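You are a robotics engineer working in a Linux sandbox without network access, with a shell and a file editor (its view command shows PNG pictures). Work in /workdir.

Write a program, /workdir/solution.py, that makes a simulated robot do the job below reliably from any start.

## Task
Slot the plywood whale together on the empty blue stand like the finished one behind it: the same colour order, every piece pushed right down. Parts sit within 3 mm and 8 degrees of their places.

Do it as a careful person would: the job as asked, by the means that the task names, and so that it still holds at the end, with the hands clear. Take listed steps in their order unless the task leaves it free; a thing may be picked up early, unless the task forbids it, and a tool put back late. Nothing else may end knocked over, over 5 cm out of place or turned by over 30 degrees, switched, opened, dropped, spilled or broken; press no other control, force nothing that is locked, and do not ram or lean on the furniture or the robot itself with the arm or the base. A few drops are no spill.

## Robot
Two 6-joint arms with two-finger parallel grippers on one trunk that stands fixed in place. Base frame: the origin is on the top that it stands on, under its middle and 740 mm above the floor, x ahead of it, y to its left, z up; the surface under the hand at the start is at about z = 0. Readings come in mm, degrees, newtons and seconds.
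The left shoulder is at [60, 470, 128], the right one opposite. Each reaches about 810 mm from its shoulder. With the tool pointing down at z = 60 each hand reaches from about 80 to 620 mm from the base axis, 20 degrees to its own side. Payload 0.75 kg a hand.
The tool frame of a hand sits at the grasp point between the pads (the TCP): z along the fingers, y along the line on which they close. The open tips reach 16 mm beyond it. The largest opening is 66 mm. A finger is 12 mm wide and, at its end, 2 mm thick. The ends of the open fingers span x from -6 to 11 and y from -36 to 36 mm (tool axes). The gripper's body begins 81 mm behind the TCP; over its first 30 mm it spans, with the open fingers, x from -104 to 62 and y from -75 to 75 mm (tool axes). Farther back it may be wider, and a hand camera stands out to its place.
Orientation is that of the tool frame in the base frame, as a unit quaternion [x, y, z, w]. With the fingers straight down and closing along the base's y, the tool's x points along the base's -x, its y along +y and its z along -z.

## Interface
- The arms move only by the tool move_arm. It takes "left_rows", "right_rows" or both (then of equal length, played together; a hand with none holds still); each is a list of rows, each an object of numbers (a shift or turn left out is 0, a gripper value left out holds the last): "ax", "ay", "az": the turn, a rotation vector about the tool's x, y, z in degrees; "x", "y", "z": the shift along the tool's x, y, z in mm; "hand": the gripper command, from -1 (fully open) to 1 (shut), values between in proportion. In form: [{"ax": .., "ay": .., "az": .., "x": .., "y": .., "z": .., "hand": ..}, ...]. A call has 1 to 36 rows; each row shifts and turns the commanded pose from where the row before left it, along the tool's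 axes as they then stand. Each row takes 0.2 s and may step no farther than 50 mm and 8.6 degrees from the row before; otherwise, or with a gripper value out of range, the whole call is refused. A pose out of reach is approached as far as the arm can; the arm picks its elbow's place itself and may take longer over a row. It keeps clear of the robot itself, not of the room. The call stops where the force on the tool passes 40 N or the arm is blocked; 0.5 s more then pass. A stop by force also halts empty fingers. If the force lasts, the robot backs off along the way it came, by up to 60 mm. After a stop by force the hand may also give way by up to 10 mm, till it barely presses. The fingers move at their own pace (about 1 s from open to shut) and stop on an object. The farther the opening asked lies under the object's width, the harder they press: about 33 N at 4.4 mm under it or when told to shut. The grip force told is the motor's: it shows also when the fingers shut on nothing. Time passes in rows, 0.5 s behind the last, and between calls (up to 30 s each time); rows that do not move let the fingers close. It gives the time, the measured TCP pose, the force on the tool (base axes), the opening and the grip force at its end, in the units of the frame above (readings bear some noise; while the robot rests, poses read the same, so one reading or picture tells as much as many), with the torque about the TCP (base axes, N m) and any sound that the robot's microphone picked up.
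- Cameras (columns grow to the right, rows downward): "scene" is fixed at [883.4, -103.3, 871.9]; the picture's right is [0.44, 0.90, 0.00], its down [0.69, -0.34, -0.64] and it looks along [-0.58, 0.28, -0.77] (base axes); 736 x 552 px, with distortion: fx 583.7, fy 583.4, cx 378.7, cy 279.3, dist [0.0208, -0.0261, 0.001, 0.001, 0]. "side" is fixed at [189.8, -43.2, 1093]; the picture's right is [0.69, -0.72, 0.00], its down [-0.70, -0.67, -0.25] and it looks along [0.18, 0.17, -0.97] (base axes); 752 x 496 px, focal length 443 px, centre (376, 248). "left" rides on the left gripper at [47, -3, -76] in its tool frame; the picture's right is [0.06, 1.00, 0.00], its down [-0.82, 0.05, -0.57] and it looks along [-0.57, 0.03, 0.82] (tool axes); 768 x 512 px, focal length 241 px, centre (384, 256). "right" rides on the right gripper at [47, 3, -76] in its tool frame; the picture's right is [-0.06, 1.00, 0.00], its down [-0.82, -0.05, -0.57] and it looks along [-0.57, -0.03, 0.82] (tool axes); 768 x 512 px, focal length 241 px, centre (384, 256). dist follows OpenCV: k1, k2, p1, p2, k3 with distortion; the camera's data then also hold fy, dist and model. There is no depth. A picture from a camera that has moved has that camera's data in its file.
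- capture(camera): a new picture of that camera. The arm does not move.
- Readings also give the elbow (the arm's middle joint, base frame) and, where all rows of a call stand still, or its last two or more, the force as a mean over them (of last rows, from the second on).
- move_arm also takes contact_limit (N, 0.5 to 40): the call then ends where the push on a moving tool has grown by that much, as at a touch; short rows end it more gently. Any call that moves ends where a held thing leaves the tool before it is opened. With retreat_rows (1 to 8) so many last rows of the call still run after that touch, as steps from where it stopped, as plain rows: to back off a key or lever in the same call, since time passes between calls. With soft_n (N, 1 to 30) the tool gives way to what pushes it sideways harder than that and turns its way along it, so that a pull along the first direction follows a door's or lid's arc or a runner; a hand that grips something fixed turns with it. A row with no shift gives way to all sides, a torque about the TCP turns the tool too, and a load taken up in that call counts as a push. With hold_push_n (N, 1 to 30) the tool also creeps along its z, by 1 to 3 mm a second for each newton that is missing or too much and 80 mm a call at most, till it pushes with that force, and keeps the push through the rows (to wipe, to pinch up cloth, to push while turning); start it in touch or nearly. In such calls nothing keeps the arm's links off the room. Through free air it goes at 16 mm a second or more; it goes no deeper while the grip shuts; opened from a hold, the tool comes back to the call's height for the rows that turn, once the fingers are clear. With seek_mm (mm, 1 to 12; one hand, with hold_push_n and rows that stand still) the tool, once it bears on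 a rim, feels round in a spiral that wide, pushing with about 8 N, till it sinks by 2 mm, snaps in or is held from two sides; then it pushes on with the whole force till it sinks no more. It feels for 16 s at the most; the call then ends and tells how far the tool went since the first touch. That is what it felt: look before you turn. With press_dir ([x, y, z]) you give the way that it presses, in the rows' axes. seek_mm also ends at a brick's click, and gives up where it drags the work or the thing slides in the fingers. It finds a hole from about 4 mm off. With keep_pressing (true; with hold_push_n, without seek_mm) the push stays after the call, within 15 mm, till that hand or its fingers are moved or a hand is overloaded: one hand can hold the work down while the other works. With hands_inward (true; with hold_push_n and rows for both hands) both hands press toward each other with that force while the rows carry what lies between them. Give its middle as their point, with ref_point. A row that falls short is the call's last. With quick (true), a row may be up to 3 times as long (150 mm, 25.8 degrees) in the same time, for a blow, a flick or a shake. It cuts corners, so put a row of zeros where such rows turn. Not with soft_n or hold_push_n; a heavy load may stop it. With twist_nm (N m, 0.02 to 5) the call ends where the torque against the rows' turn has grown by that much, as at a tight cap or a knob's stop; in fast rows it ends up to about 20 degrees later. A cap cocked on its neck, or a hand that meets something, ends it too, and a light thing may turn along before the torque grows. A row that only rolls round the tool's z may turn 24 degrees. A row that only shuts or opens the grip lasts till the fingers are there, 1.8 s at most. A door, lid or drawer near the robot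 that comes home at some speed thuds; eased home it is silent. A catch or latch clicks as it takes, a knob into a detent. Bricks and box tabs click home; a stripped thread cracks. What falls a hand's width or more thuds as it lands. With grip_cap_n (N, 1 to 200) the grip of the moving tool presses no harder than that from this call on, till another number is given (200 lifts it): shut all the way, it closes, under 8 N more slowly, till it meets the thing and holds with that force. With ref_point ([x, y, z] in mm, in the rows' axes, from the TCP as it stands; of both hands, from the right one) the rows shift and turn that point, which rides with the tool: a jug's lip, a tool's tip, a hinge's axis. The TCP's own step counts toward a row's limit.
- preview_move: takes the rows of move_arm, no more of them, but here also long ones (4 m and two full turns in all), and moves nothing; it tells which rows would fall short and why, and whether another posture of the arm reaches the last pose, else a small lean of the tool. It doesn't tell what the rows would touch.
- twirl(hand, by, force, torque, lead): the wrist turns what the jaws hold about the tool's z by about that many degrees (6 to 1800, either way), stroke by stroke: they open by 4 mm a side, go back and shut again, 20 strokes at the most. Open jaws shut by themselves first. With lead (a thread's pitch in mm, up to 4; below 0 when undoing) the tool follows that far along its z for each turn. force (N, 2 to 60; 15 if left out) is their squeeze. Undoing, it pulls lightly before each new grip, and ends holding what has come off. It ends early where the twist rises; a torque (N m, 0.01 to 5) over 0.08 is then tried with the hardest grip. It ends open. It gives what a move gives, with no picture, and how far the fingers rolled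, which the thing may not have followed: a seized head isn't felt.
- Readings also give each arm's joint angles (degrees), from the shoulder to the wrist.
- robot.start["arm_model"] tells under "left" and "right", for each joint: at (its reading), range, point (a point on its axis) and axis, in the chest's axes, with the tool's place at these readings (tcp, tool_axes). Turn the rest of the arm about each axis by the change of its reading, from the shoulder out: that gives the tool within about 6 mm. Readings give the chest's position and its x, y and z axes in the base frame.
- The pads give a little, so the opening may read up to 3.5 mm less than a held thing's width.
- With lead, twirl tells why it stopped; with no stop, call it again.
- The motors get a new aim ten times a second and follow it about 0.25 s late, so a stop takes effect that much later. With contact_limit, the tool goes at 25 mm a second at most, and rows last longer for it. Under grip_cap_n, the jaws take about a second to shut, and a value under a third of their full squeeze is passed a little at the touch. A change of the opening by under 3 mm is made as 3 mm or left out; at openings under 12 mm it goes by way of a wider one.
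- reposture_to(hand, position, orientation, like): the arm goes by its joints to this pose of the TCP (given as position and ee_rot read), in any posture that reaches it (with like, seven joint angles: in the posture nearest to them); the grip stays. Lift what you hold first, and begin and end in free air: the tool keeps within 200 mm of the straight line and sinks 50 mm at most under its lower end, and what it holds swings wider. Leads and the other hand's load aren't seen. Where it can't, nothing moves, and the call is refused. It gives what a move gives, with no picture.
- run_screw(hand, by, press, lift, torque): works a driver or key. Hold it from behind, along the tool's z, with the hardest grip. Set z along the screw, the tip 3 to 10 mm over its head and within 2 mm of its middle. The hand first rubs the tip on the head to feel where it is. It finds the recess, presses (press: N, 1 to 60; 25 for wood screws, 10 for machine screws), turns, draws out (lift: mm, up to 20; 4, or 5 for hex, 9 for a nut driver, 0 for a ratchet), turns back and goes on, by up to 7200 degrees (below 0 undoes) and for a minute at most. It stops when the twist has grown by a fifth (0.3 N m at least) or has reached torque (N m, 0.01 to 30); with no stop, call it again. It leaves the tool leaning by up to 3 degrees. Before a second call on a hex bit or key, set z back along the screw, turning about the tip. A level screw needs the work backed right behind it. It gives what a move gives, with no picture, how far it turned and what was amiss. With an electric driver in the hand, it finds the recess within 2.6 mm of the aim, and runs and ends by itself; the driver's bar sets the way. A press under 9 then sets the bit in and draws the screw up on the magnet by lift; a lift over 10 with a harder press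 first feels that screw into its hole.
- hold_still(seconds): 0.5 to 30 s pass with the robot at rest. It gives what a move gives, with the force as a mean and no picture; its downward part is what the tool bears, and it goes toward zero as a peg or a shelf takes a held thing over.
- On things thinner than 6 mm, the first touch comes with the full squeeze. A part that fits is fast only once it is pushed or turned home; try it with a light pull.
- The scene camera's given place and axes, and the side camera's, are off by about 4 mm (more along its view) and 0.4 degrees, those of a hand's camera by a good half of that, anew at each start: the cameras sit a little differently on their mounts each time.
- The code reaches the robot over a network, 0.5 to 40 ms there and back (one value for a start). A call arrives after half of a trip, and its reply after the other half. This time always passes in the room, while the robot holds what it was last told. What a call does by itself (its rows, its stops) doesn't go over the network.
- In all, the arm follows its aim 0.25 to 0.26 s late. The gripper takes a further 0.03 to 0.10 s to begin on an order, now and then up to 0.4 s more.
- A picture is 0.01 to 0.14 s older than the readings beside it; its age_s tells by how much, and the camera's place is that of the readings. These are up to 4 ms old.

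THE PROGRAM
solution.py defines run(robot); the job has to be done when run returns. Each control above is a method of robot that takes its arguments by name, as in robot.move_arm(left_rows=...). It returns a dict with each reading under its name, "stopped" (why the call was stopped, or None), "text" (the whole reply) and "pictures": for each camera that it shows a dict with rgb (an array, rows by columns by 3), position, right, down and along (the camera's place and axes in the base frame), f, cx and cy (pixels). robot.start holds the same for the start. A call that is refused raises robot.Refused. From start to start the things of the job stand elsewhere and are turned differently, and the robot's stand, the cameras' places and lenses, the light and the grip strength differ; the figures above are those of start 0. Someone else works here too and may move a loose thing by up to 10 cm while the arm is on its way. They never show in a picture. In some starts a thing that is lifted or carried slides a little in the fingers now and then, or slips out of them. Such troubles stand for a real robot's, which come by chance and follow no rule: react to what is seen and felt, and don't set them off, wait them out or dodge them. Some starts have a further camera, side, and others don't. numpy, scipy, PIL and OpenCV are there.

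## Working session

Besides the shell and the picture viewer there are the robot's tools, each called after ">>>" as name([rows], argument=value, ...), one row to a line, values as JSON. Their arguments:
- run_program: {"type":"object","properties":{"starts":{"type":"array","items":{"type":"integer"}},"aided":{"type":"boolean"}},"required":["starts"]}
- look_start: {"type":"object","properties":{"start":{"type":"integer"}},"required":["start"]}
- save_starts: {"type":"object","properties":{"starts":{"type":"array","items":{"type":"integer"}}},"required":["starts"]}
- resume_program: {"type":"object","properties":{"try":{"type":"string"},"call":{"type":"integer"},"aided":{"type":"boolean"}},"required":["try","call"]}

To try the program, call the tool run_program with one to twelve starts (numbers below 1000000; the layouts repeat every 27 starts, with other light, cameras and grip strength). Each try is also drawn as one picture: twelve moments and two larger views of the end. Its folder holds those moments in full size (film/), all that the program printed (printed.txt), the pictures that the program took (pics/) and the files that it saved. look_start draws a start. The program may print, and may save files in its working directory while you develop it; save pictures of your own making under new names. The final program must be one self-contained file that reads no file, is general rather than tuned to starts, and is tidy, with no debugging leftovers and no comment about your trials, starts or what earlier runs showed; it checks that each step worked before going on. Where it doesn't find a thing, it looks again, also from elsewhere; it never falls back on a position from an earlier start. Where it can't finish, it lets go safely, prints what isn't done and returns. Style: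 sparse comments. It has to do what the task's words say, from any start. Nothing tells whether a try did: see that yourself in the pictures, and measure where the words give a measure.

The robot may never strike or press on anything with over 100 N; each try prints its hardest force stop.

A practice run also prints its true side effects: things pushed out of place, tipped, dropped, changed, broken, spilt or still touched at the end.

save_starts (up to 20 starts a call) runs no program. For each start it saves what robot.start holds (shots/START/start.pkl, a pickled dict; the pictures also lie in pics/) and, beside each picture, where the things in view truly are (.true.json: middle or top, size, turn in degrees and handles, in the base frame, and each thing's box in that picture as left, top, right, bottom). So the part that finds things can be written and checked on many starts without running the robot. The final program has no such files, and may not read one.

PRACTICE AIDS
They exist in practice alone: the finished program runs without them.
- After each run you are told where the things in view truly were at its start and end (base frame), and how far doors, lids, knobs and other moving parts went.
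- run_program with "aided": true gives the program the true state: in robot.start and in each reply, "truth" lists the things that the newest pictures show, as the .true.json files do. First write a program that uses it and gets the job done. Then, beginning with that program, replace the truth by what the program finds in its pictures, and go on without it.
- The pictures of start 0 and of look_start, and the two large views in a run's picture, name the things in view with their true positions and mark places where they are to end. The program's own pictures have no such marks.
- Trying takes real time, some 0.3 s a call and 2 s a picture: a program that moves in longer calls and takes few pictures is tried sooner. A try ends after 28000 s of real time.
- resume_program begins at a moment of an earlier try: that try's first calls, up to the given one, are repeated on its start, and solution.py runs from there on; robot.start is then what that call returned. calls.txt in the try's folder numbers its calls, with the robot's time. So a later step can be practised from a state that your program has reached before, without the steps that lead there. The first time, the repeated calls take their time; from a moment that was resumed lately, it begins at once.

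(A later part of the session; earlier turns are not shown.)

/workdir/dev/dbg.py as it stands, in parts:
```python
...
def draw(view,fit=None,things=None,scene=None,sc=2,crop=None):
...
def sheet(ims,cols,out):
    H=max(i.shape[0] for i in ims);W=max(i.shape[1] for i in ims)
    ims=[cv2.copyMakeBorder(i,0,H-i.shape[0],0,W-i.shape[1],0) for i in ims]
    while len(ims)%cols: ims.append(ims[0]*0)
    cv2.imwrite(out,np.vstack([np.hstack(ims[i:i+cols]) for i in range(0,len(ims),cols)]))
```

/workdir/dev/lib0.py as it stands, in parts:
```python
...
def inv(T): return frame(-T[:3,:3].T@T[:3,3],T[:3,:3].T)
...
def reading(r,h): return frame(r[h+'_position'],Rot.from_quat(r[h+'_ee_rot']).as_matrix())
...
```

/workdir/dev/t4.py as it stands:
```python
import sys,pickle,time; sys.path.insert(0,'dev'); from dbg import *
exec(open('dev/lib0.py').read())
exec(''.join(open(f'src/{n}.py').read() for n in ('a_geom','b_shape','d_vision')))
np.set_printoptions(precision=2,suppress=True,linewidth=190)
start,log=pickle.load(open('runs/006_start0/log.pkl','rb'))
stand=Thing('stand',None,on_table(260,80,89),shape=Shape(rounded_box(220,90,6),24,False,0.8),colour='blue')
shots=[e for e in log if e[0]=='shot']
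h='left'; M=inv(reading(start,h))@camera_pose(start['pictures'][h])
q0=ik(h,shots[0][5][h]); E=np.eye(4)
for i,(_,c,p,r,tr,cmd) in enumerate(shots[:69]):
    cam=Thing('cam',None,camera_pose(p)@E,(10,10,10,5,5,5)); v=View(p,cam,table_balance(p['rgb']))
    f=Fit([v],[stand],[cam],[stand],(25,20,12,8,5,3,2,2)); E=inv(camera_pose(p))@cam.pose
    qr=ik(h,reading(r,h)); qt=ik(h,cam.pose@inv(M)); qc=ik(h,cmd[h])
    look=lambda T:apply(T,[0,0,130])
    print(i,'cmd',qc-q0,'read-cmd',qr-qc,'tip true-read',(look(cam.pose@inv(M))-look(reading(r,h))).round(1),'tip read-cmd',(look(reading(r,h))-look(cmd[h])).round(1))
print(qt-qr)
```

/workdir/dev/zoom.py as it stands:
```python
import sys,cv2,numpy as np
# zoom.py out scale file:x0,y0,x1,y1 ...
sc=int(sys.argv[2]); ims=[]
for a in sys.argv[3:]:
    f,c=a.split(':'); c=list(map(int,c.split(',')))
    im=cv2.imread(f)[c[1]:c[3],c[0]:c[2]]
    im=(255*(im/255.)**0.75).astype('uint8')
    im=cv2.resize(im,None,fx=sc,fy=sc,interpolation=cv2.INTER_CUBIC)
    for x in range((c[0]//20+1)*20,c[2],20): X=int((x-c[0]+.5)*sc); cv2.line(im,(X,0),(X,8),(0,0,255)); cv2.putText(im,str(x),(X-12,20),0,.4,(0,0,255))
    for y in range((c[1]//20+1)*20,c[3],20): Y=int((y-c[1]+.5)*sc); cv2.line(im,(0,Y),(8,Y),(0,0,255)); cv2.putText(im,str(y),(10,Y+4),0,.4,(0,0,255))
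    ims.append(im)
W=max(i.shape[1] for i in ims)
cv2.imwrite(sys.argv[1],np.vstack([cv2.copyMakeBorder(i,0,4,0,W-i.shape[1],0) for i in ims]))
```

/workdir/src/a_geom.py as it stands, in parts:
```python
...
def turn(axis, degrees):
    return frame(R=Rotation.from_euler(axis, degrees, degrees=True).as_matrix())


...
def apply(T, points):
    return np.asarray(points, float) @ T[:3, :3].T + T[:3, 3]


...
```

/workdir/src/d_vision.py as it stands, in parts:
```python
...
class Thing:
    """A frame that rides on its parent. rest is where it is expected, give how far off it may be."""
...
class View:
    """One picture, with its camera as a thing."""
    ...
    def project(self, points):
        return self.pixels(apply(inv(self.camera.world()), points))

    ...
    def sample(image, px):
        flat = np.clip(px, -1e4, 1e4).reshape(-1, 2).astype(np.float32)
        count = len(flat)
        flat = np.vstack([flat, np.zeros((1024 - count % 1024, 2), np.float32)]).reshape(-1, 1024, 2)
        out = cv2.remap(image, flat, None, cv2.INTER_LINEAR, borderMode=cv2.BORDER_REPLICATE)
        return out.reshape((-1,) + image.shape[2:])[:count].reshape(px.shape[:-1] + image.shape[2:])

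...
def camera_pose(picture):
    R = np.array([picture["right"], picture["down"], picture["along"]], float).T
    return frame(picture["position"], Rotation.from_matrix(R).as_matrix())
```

View /workdir/dev/a.png

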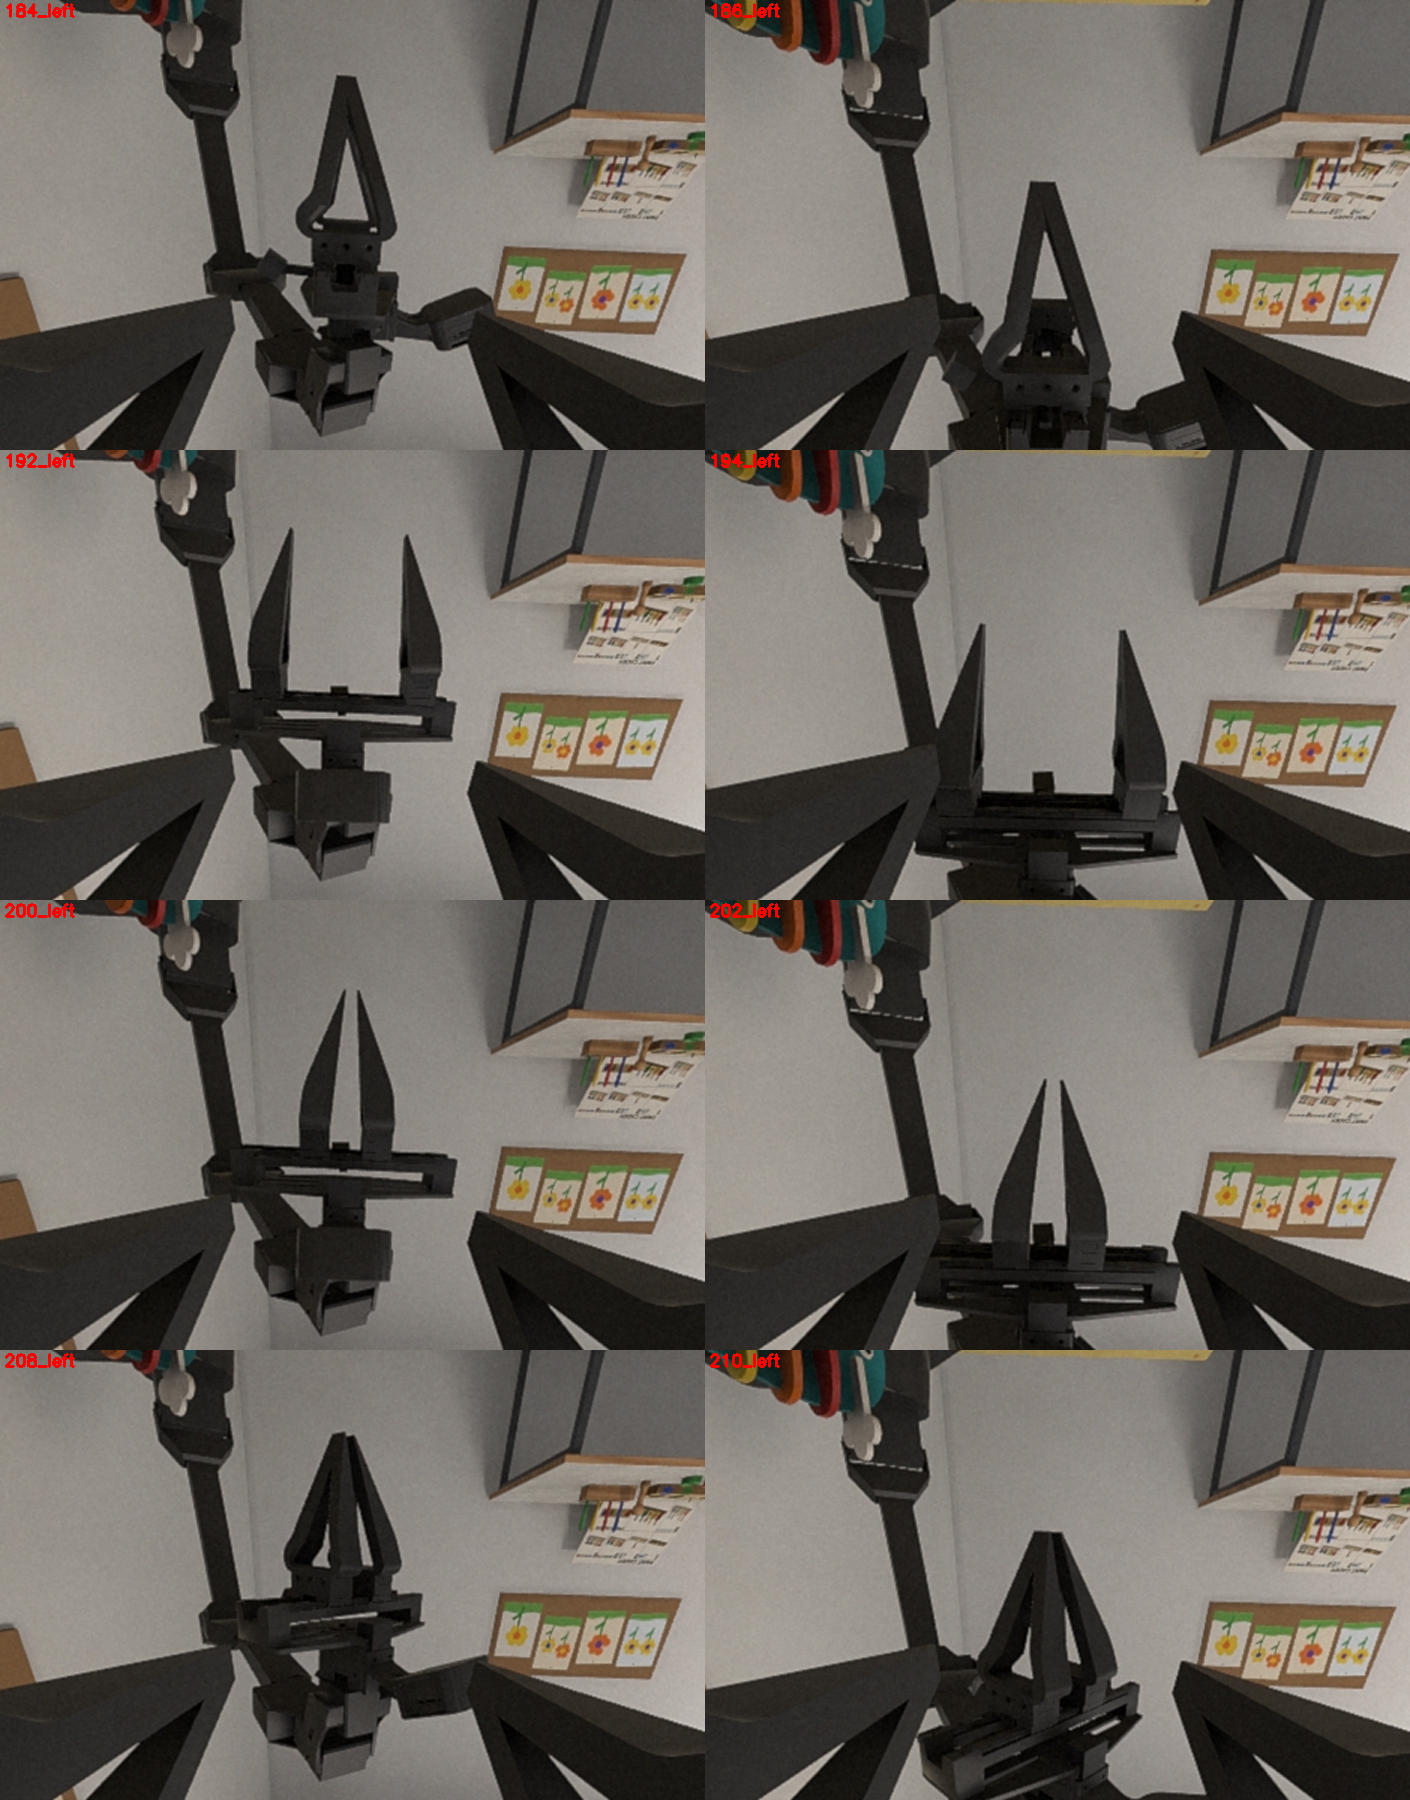

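```bash
cd /workdir; cat > dev/t5.py <<'E'
exec(open('dev/t4.py').read().split("h='left'")[0])
def rect(v,T,ys,x0,x1,z0,z1,sc):
    X,Z=np.meshgrid(np.arange(x0,x1,1/sc),np.arange(z1,z0,-1/sc))
    px=v.project(apply(T,np.stack([X,X*0+ys,Z],-1)))
    im=(np.clip(v.sample(v.rgb,px),0,1)**.6*255).astype('uint8')[:,:,::-1].copy()
    for x in range(int(np.ceil(x0/20))*20,x1,20): cv2.line(im,(int((x-x0)*sc),0),(int((x-x0)*sc),9999),(0,0,255),1); cv2.putText(im,str(x),(int((x-x0)*sc)+2,12),0,.45,(0,0,255))
    for z in range(int(np.ceil(z0/20))*20,z1,20): cv2.line(im,(0,int((z1-z)*sc)),(9999,int((z1-z)*sc)),(0,0,255),1); cv2.putText(im,str(z),(2,int((z1-z)*sc)-2),0,.45,(0,0,255))
    return im
ims=[]
for i,R in ((69,np.eye(4)),(73,turn('z',90))):
    _,c,p,r,tr,cmd=shots[i]
    v=View(p,Thing('c',None,camera_pose(p)),np.ones(3)); ims.append(rect(v,reading(r,'right')@R,0,-130,110,-250,30,3))
sheet(ims,2,'dev/a.png')
E
python3 dev/t5.py; python3 dev/zoom.py dev/b.png 2 runs/004_start0/pics/068_left.png:0,180,768,512 runs/004_start0/pics/061_left.png:0,180,768,512
```

```text
(no output)
```

View /workdir/dev/a.png

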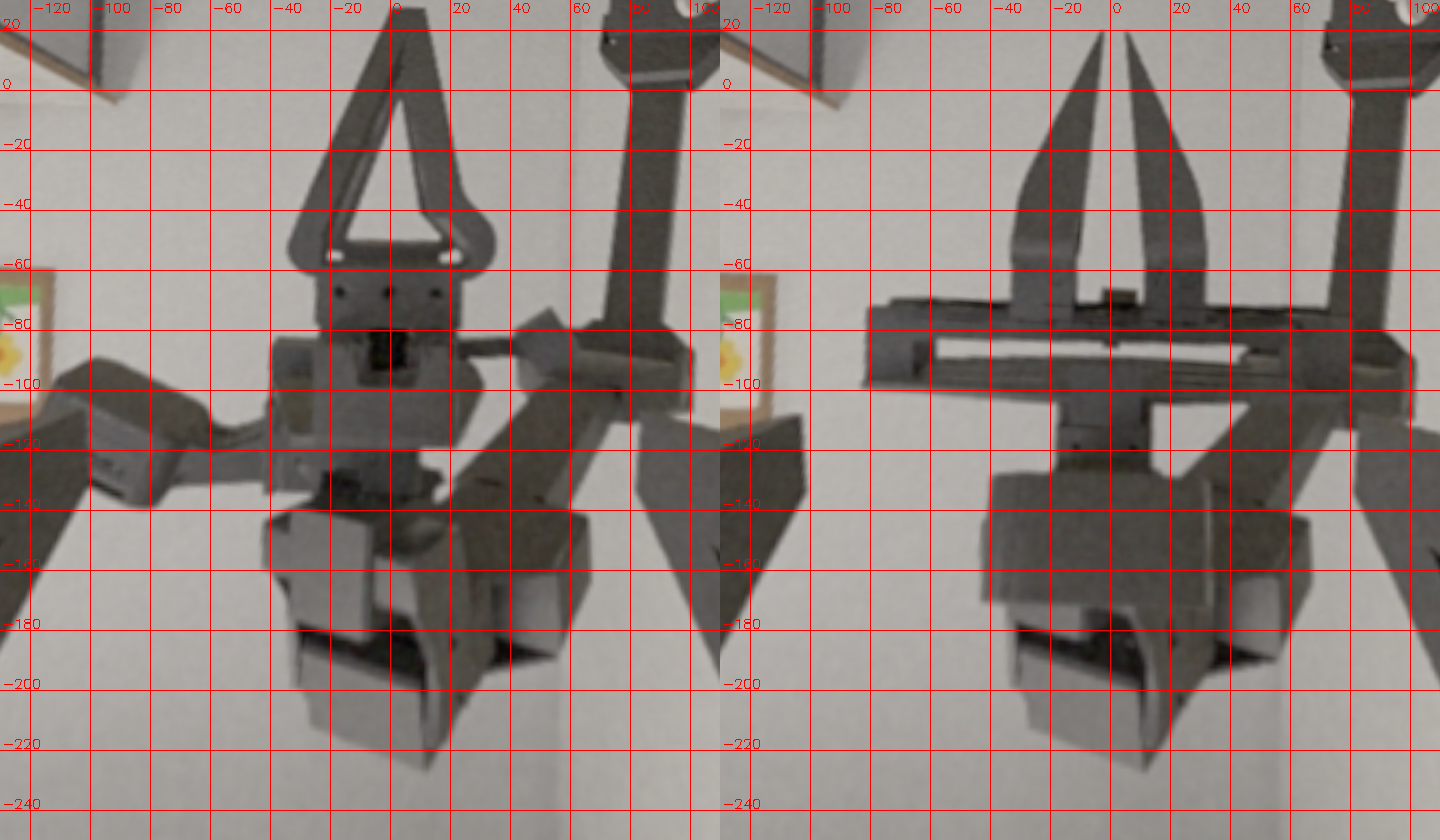

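```bash
cd /workdir; cat > dev/mast.py <<'E'
exec(open('dev/t4.py').read().split("start,log=")[0])
ims=[]
for s,c in ((6,'scene'),(13,'scene'),(15,'scene'),(19,'scene'),(12,'scene'),(9,'scene')):
    d=pickle.load(open(f'shots/{s}/start.pkl','rb')); p=d['pictures'][c]
    v=View(p,Thing('c',None,camera_pose(p)),np.ones(3)); im=draw(v,sc=1)
    for P,r in [((0,0,20),48),((0,0,60),38)]+[((-(z-70)*0.36,0,z),22) for z in range(100,600,60)]+[((60,470*k,z),r) for k in (1,-1) for z,r in ((0,108),(50,70),(115,55))]+[((-75,470*k,20),65) for k in (1,-1)]:
        q=v.project(np.array(P,float)); R=r*p['f']/apply(inv(v.camera.pose),P)[2]; cv2.circle(im,tuple(q.astype(int)),int(R),(0,0,255))
    ims.append(cv2.resize(im,None,fx=.8,fy=.8))
sheet(ims,3,'dev/a.png')
E
python3 dev/mast.py
```

```text
(no output)
```

View /workdir/dev/a.png

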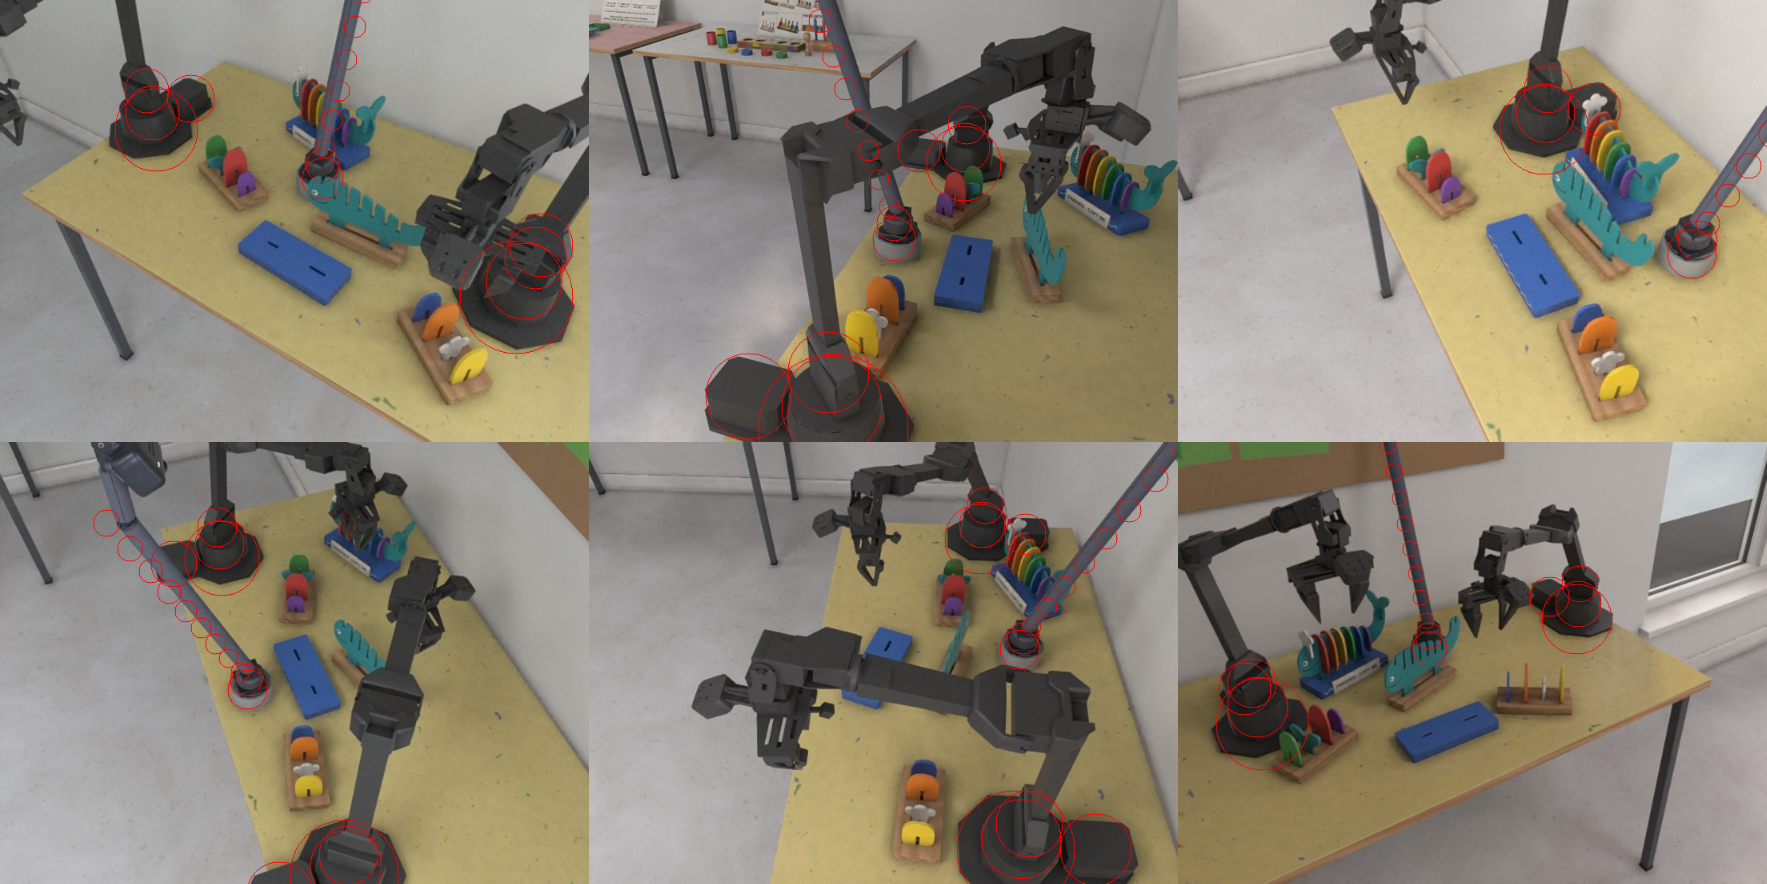

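```bash
cd /workdir; ls -la . src dev runs; wc -l src/*.py dev/*.py; cat src/a_geom.py src/b_shape.py
```

```text
.:
total 40
drwxr-xr-x  8 agent agent 4096 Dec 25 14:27 .
drwxr-xr-x 22 root  root  4096 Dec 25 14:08 ..
drwxr-xr-x  2 agent agent 4096 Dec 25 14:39 dev
drwxr-xr-x  2 agent agent 4096 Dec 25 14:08 pics
drwxr-xr-x  6 agent agent 4096 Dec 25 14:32 runs
drwxr-xr-x 42 agent agent 4096 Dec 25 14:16 shots
-rw-r--r--  1 agent agent 4687 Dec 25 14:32 solution.py
drwxr-xr-x  2 agent agent 4096 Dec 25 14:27 src
drwxr-xr-x  3 agent agent 4096 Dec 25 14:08 start0

dev:
total 7552
drwxr-xr-x 2 agent agent    4096 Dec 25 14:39 .
drwxr-xr-x 8 agent agent    4096 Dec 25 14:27 ..
-rw-r--r-- 1 agent agent 2012323 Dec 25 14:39 a.png
-rw-r--r-- 1 agent agent 2303158 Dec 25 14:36 b.png
-rw-r--r-- 1 agent agent    2617 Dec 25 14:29 ba.py
-rw-r--r-- 1 agent agent     904 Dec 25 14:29 bodyP.npy
-rw-r--r-- 1 agent agent 3333986 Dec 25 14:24 c.png
-rw-r--r-- 1 agent agent    1065 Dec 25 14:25 colstat.py
-rw-r--r-- 1 agent agent    1150 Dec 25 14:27 dbg.py
-rw-r--r-- 1 agent agent    1200 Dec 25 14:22 exp1.py
-rw-r--r-- 1 agent agent    1276 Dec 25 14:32 exp2.py
-rw-r--r-- 1 agent agent    3411 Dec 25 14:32 lib0.py
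-rw-r--r-- 1 agent agent     716 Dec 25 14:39 mast.py
-rw-r--r-- 1 agent agent     775 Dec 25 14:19 mont.py
-rw-r--r-- 1 agent agent     420 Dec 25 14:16 sheet.py
-rw-r--r-- 1 agent agent    1159 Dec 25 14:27 t1.py
-rw-r--r-- 1 agent agent    1716 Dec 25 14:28 t2.py
-rw-r--r-- 1 agent agent    2480 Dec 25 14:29 t3.py
-rw-r--r-- 1 agent agent    1082 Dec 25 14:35 t4.py
-rw-r--r-- 1 agent agent     881 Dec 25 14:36 t5.py
-rw-r--r-- 1 agent agent     807 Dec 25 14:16 tab.py
-rw-r--r-- 1 agent agent     774 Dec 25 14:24 zoom.py

runs:
total 24
drwxr-xr-x 6 agent agent 4096 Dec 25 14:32 .
drwxr-xr-x 8 agent agent 4096 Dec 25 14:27 ..
drwxr-xr-x 3 agent agent 4096 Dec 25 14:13 002_start1
drwxr-xr-x 4 agent agent 4096 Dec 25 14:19 004_start0
drwxr-xr-x 4 agent agent 4096 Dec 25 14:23 005_start2
drwxr-xr-x 4 agent agent 4096 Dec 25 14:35 006_start0

src:
total 32
drwxr-xr-x 2 agent agent  4096 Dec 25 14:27 .
drwxr-xr-x 8 agent agent  4096 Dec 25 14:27 ..
-rw-r--r-- 1 agent agent  1157 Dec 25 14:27 a_geom.py
-rw-r--r-- 1 agent agent  4966 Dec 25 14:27 b_shape.py
-rw-r--r-- 1 agent agent 10755 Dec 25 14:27 d_vision.py
   50 src/a_geom.py
   96 src/b_shape.py
  206 src/d_vision.py
   39 dev/ba.py
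   17 dev/colstat.py
   19 dev/dbg.py
   18 dev/exp1.py
   29 dev/exp2.py
   63 dev/lib0.py
    9 dev/mast.py
   15 dev/mont.py
    8 dev/sheet.py
   18 dev/t1.py
   26 dev/t2.py
   34 dev/t3.py
   16 dev/t4.py
   13 dev/t5.py
   15 dev/tab.py
   13 dev/zoom.py
  704 total
import cv2
import numpy as np
from scipy import ndimage
from scipy.optimize import linear_sum_assignment
from scipy.spatial.transform import Rotation


# ---------------------------------------------------------------- frames

def frame(p=(0, 0, 0), R=np.eye(3)):
    T = np.eye(4)
    T[:3, :3], T[:3, 3] = R, p
    return T


def shift(x=0.0, y=0.0, z=0.0):
    return frame((x, y, z))


def turn(axis, degrees):
    return frame(R=Rotation.from_euler(axis, degrees, degrees=True).as_matrix())


def inv(T):
    return frame(-T[:3, :3].T @ T[:3, 3], T[:3, :3].T)


def apply(T, points):
    return np.asarray(points, float) @ T[:3, :3].T + T[:3, 3]


def from_vec(v):
    """Six numbers (a shift in mm, a rotation vector in degrees) as a frame."""
    return frame(v[:3], Rotation.from_rotvec(v[3:], degrees=True).as_matrix())


def to_vec(T):
    return np.r_[T[:3, 3], Rotation.from_matrix(T[:3, :3]).as_rotvec(degrees=True)]


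def heading(T):
    return np.degrees(np.arctan2(T[1, 0], T[0, 0]))


def on_table(x, y, yaw):
    return shift(x, y) @ turn("z", yaw)


def unit(v):
    return v / np.maximum(np.linalg.norm(v, axis=-1, keepdims=True), 1e-9)


# ---------------------------------------------------------------- shapes

class Shape:
    """An extruded outline: an upright plate (x, z) or a slab that lies flat (x, y)."""
    CELL, RIM = 0.5, 12.0

    def __init__(self, outline, thick, upright=True, bevel=0.3):
        poly = np.array(outline, float)
        if cv2.contourArea(poly.astype(np.float32), oriented=True) < 0:
            poly = poly[::-1]
        self.poly, self.half, self.bevel = poly, thick / 2, bevel
        self.place = turn("x", 90) if upright else shift(z=thick / 2)
        sides = np.roll(poly, -1, 0) - poly
        self.side_normal = unit(sides[:, ::-1] * [1, -1])
        before = np.roll(sides, 1, 0)
        self.convex = before[:, 0] * sides[:, 1] - before[:, 1] * sides[:, 0] > 0
        ends = np.cumsum(np.linalg.norm(sides, axis=1))
        along = np.arange(0.6, ends[-1], 1.25)
        k = np.searchsorted(ends, along)
        self.rim = poly[k] + sides[k] - unit(sides[k]) * (ends[k] - along)[:, None]
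        self.rim_normal = self.side_normal[k]
        self.low, self.high = poly.min(0), poly.max(0)
        size = np.ceil((self.high - self.low + 2 * self.RIM) / self.CELL).astype(int)
        mask = np.zeros(size[::-1], np.uint8)
        cv2.fillPoly(mask, [np.round(self.cells(poly) * 16).astype(np.int32)], 1, shift=4)
        self.field = (ndimage.distance_transform_edt(mask == 0) - ndimage.distance_transform_edt(mask)) * self.CELL

    def cells(self, uv):
        return (uv - self.low + self.RIM) / self.CELL

    def outside(self, uv):
        """Signed distance from the outline."""
        c = self.cells(uv)
        k = np.clip(np.round(c), 0, np.array(self.field.shape[::-1]) - 1).astype(int)
        return self.field[k[..., 1], k[..., 0]] + np.linalg.norm(np.maximum(abs(c - k) - 0.5, 0), axis=-1) * self.CELL

    def distance(self, points):
        p = apply(inv(self.place), points)
        d = np.stack([self.outside(p[..., :2]), abs(p[..., 2]) - self.half], -1)
        return np.linalg.norm(np.maximum(d, 0), axis=-1) + np.minimum(d.max(-1), 0)

    def inner_points(self, pitch, margin):
        grid = np.mgrid[self.low[0]:self.high[0]:pitch, self.low[1]:self.high[1]:pitch].reshape(2, -1).T + pitch / 2
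        return grid[self.outside(grid) < -margin]

    def contour(self, eye):
        """Points of the silhouette seen from eye, with the surface normals there."""
        eye = apply(inv(self.place), eye)
        facing = ((eye[:2] - self.rim) * self.rim_normal).sum(1) > 0
        points, tangents, outward = [], [], []
        for s in (-1, 1):
            k = facing != (s * eye[2] > self.half)
            n, one = self.rim_normal[k], np.ones((k.sum(), 1))
            points.append(np.hstack([self.rim[k] - self.bevel * n, one * s * (self.half - self.bevel)]))
            tangents.append(np.hstack([n[:, ::-1] * [-1, 1], 0 * one]))
            outward.append(np.hstack([n, s * one]))
        facing = ((eye[:2] - self.poly) * self.side_normal).sum(1) > 0
        k = self.convex & (facing != np.roll(facing, 1))
        n, one = unit(self.side_normal + np.roll(self.side_normal, 1, 0))[k], np.ones((k.sum(), 1))
        for w in np.linspace(-1, 1, int(self.half * 1.4)) * (self.half - 1.2 - self.bevel):
            points.append(np.hstack([self.poly[k] - self.bevel * n, w * one]))
            tangents.append(one * [0, 0, 1])
            outward.append(np.hstack([n, 0 * one]))
        points, tangents, outward = map(np.vstack, (points, tangents, outward))
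        normals = unit(np.cross(tangents, points - eye))
        normals *= np.sign((normals * outward).sum(1))[:, None]
        R = self.place[:3, :3]
        return apply(self.place, points + self.bevel * normals), normals @ R.T

    def hit(self, eye, points):
        """Where the rays from eye through the points first enter the shape (1: at the point)."""
        back = inv(self.place)
        eye = apply(back, eye)
        rays = apply(back, points) - eye
        with np.errstate(divide="ignore", invalid="ignore"):
            a, b = (np.r_[self.low, -self.half] - eye) / rays, (np.r_[self.high, self.half] - eye) / rays
        t, end = np.maximum(np.minimum(a, b).max(1), 0), np.maximum(a, b).min(1)
        found = np.full(len(rays), np.inf)
        speed = np.linalg.norm(rays[:, :2], axis=1) + 1e-6
        live = np.flatnonzero(t <= end)
        for _ in range(40):
            if not len(live):
                break
            d = self.outside(eye[:2] + rays[live, :2] * t[live, None])
            found[live[d < 0]] = t[live[d < 0]]
            t[live] += np.maximum(d, 0.7) / speed[live]
            live = live[(d >= 0) & (t[live] <= end[live])]
        return found


def rounded_box(length, width, radius):
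    arc = np.radians(np.linspace(0, 90, 5))
    corner = np.c_[length / 2 - radius + radius * np.cos(arc), width / 2 - radius + radius * np.sin(arc)]
    return np.vstack([corner, corner[::-1] * [-1, 1], -corner, corner[::-1] * [1, -1]])
```

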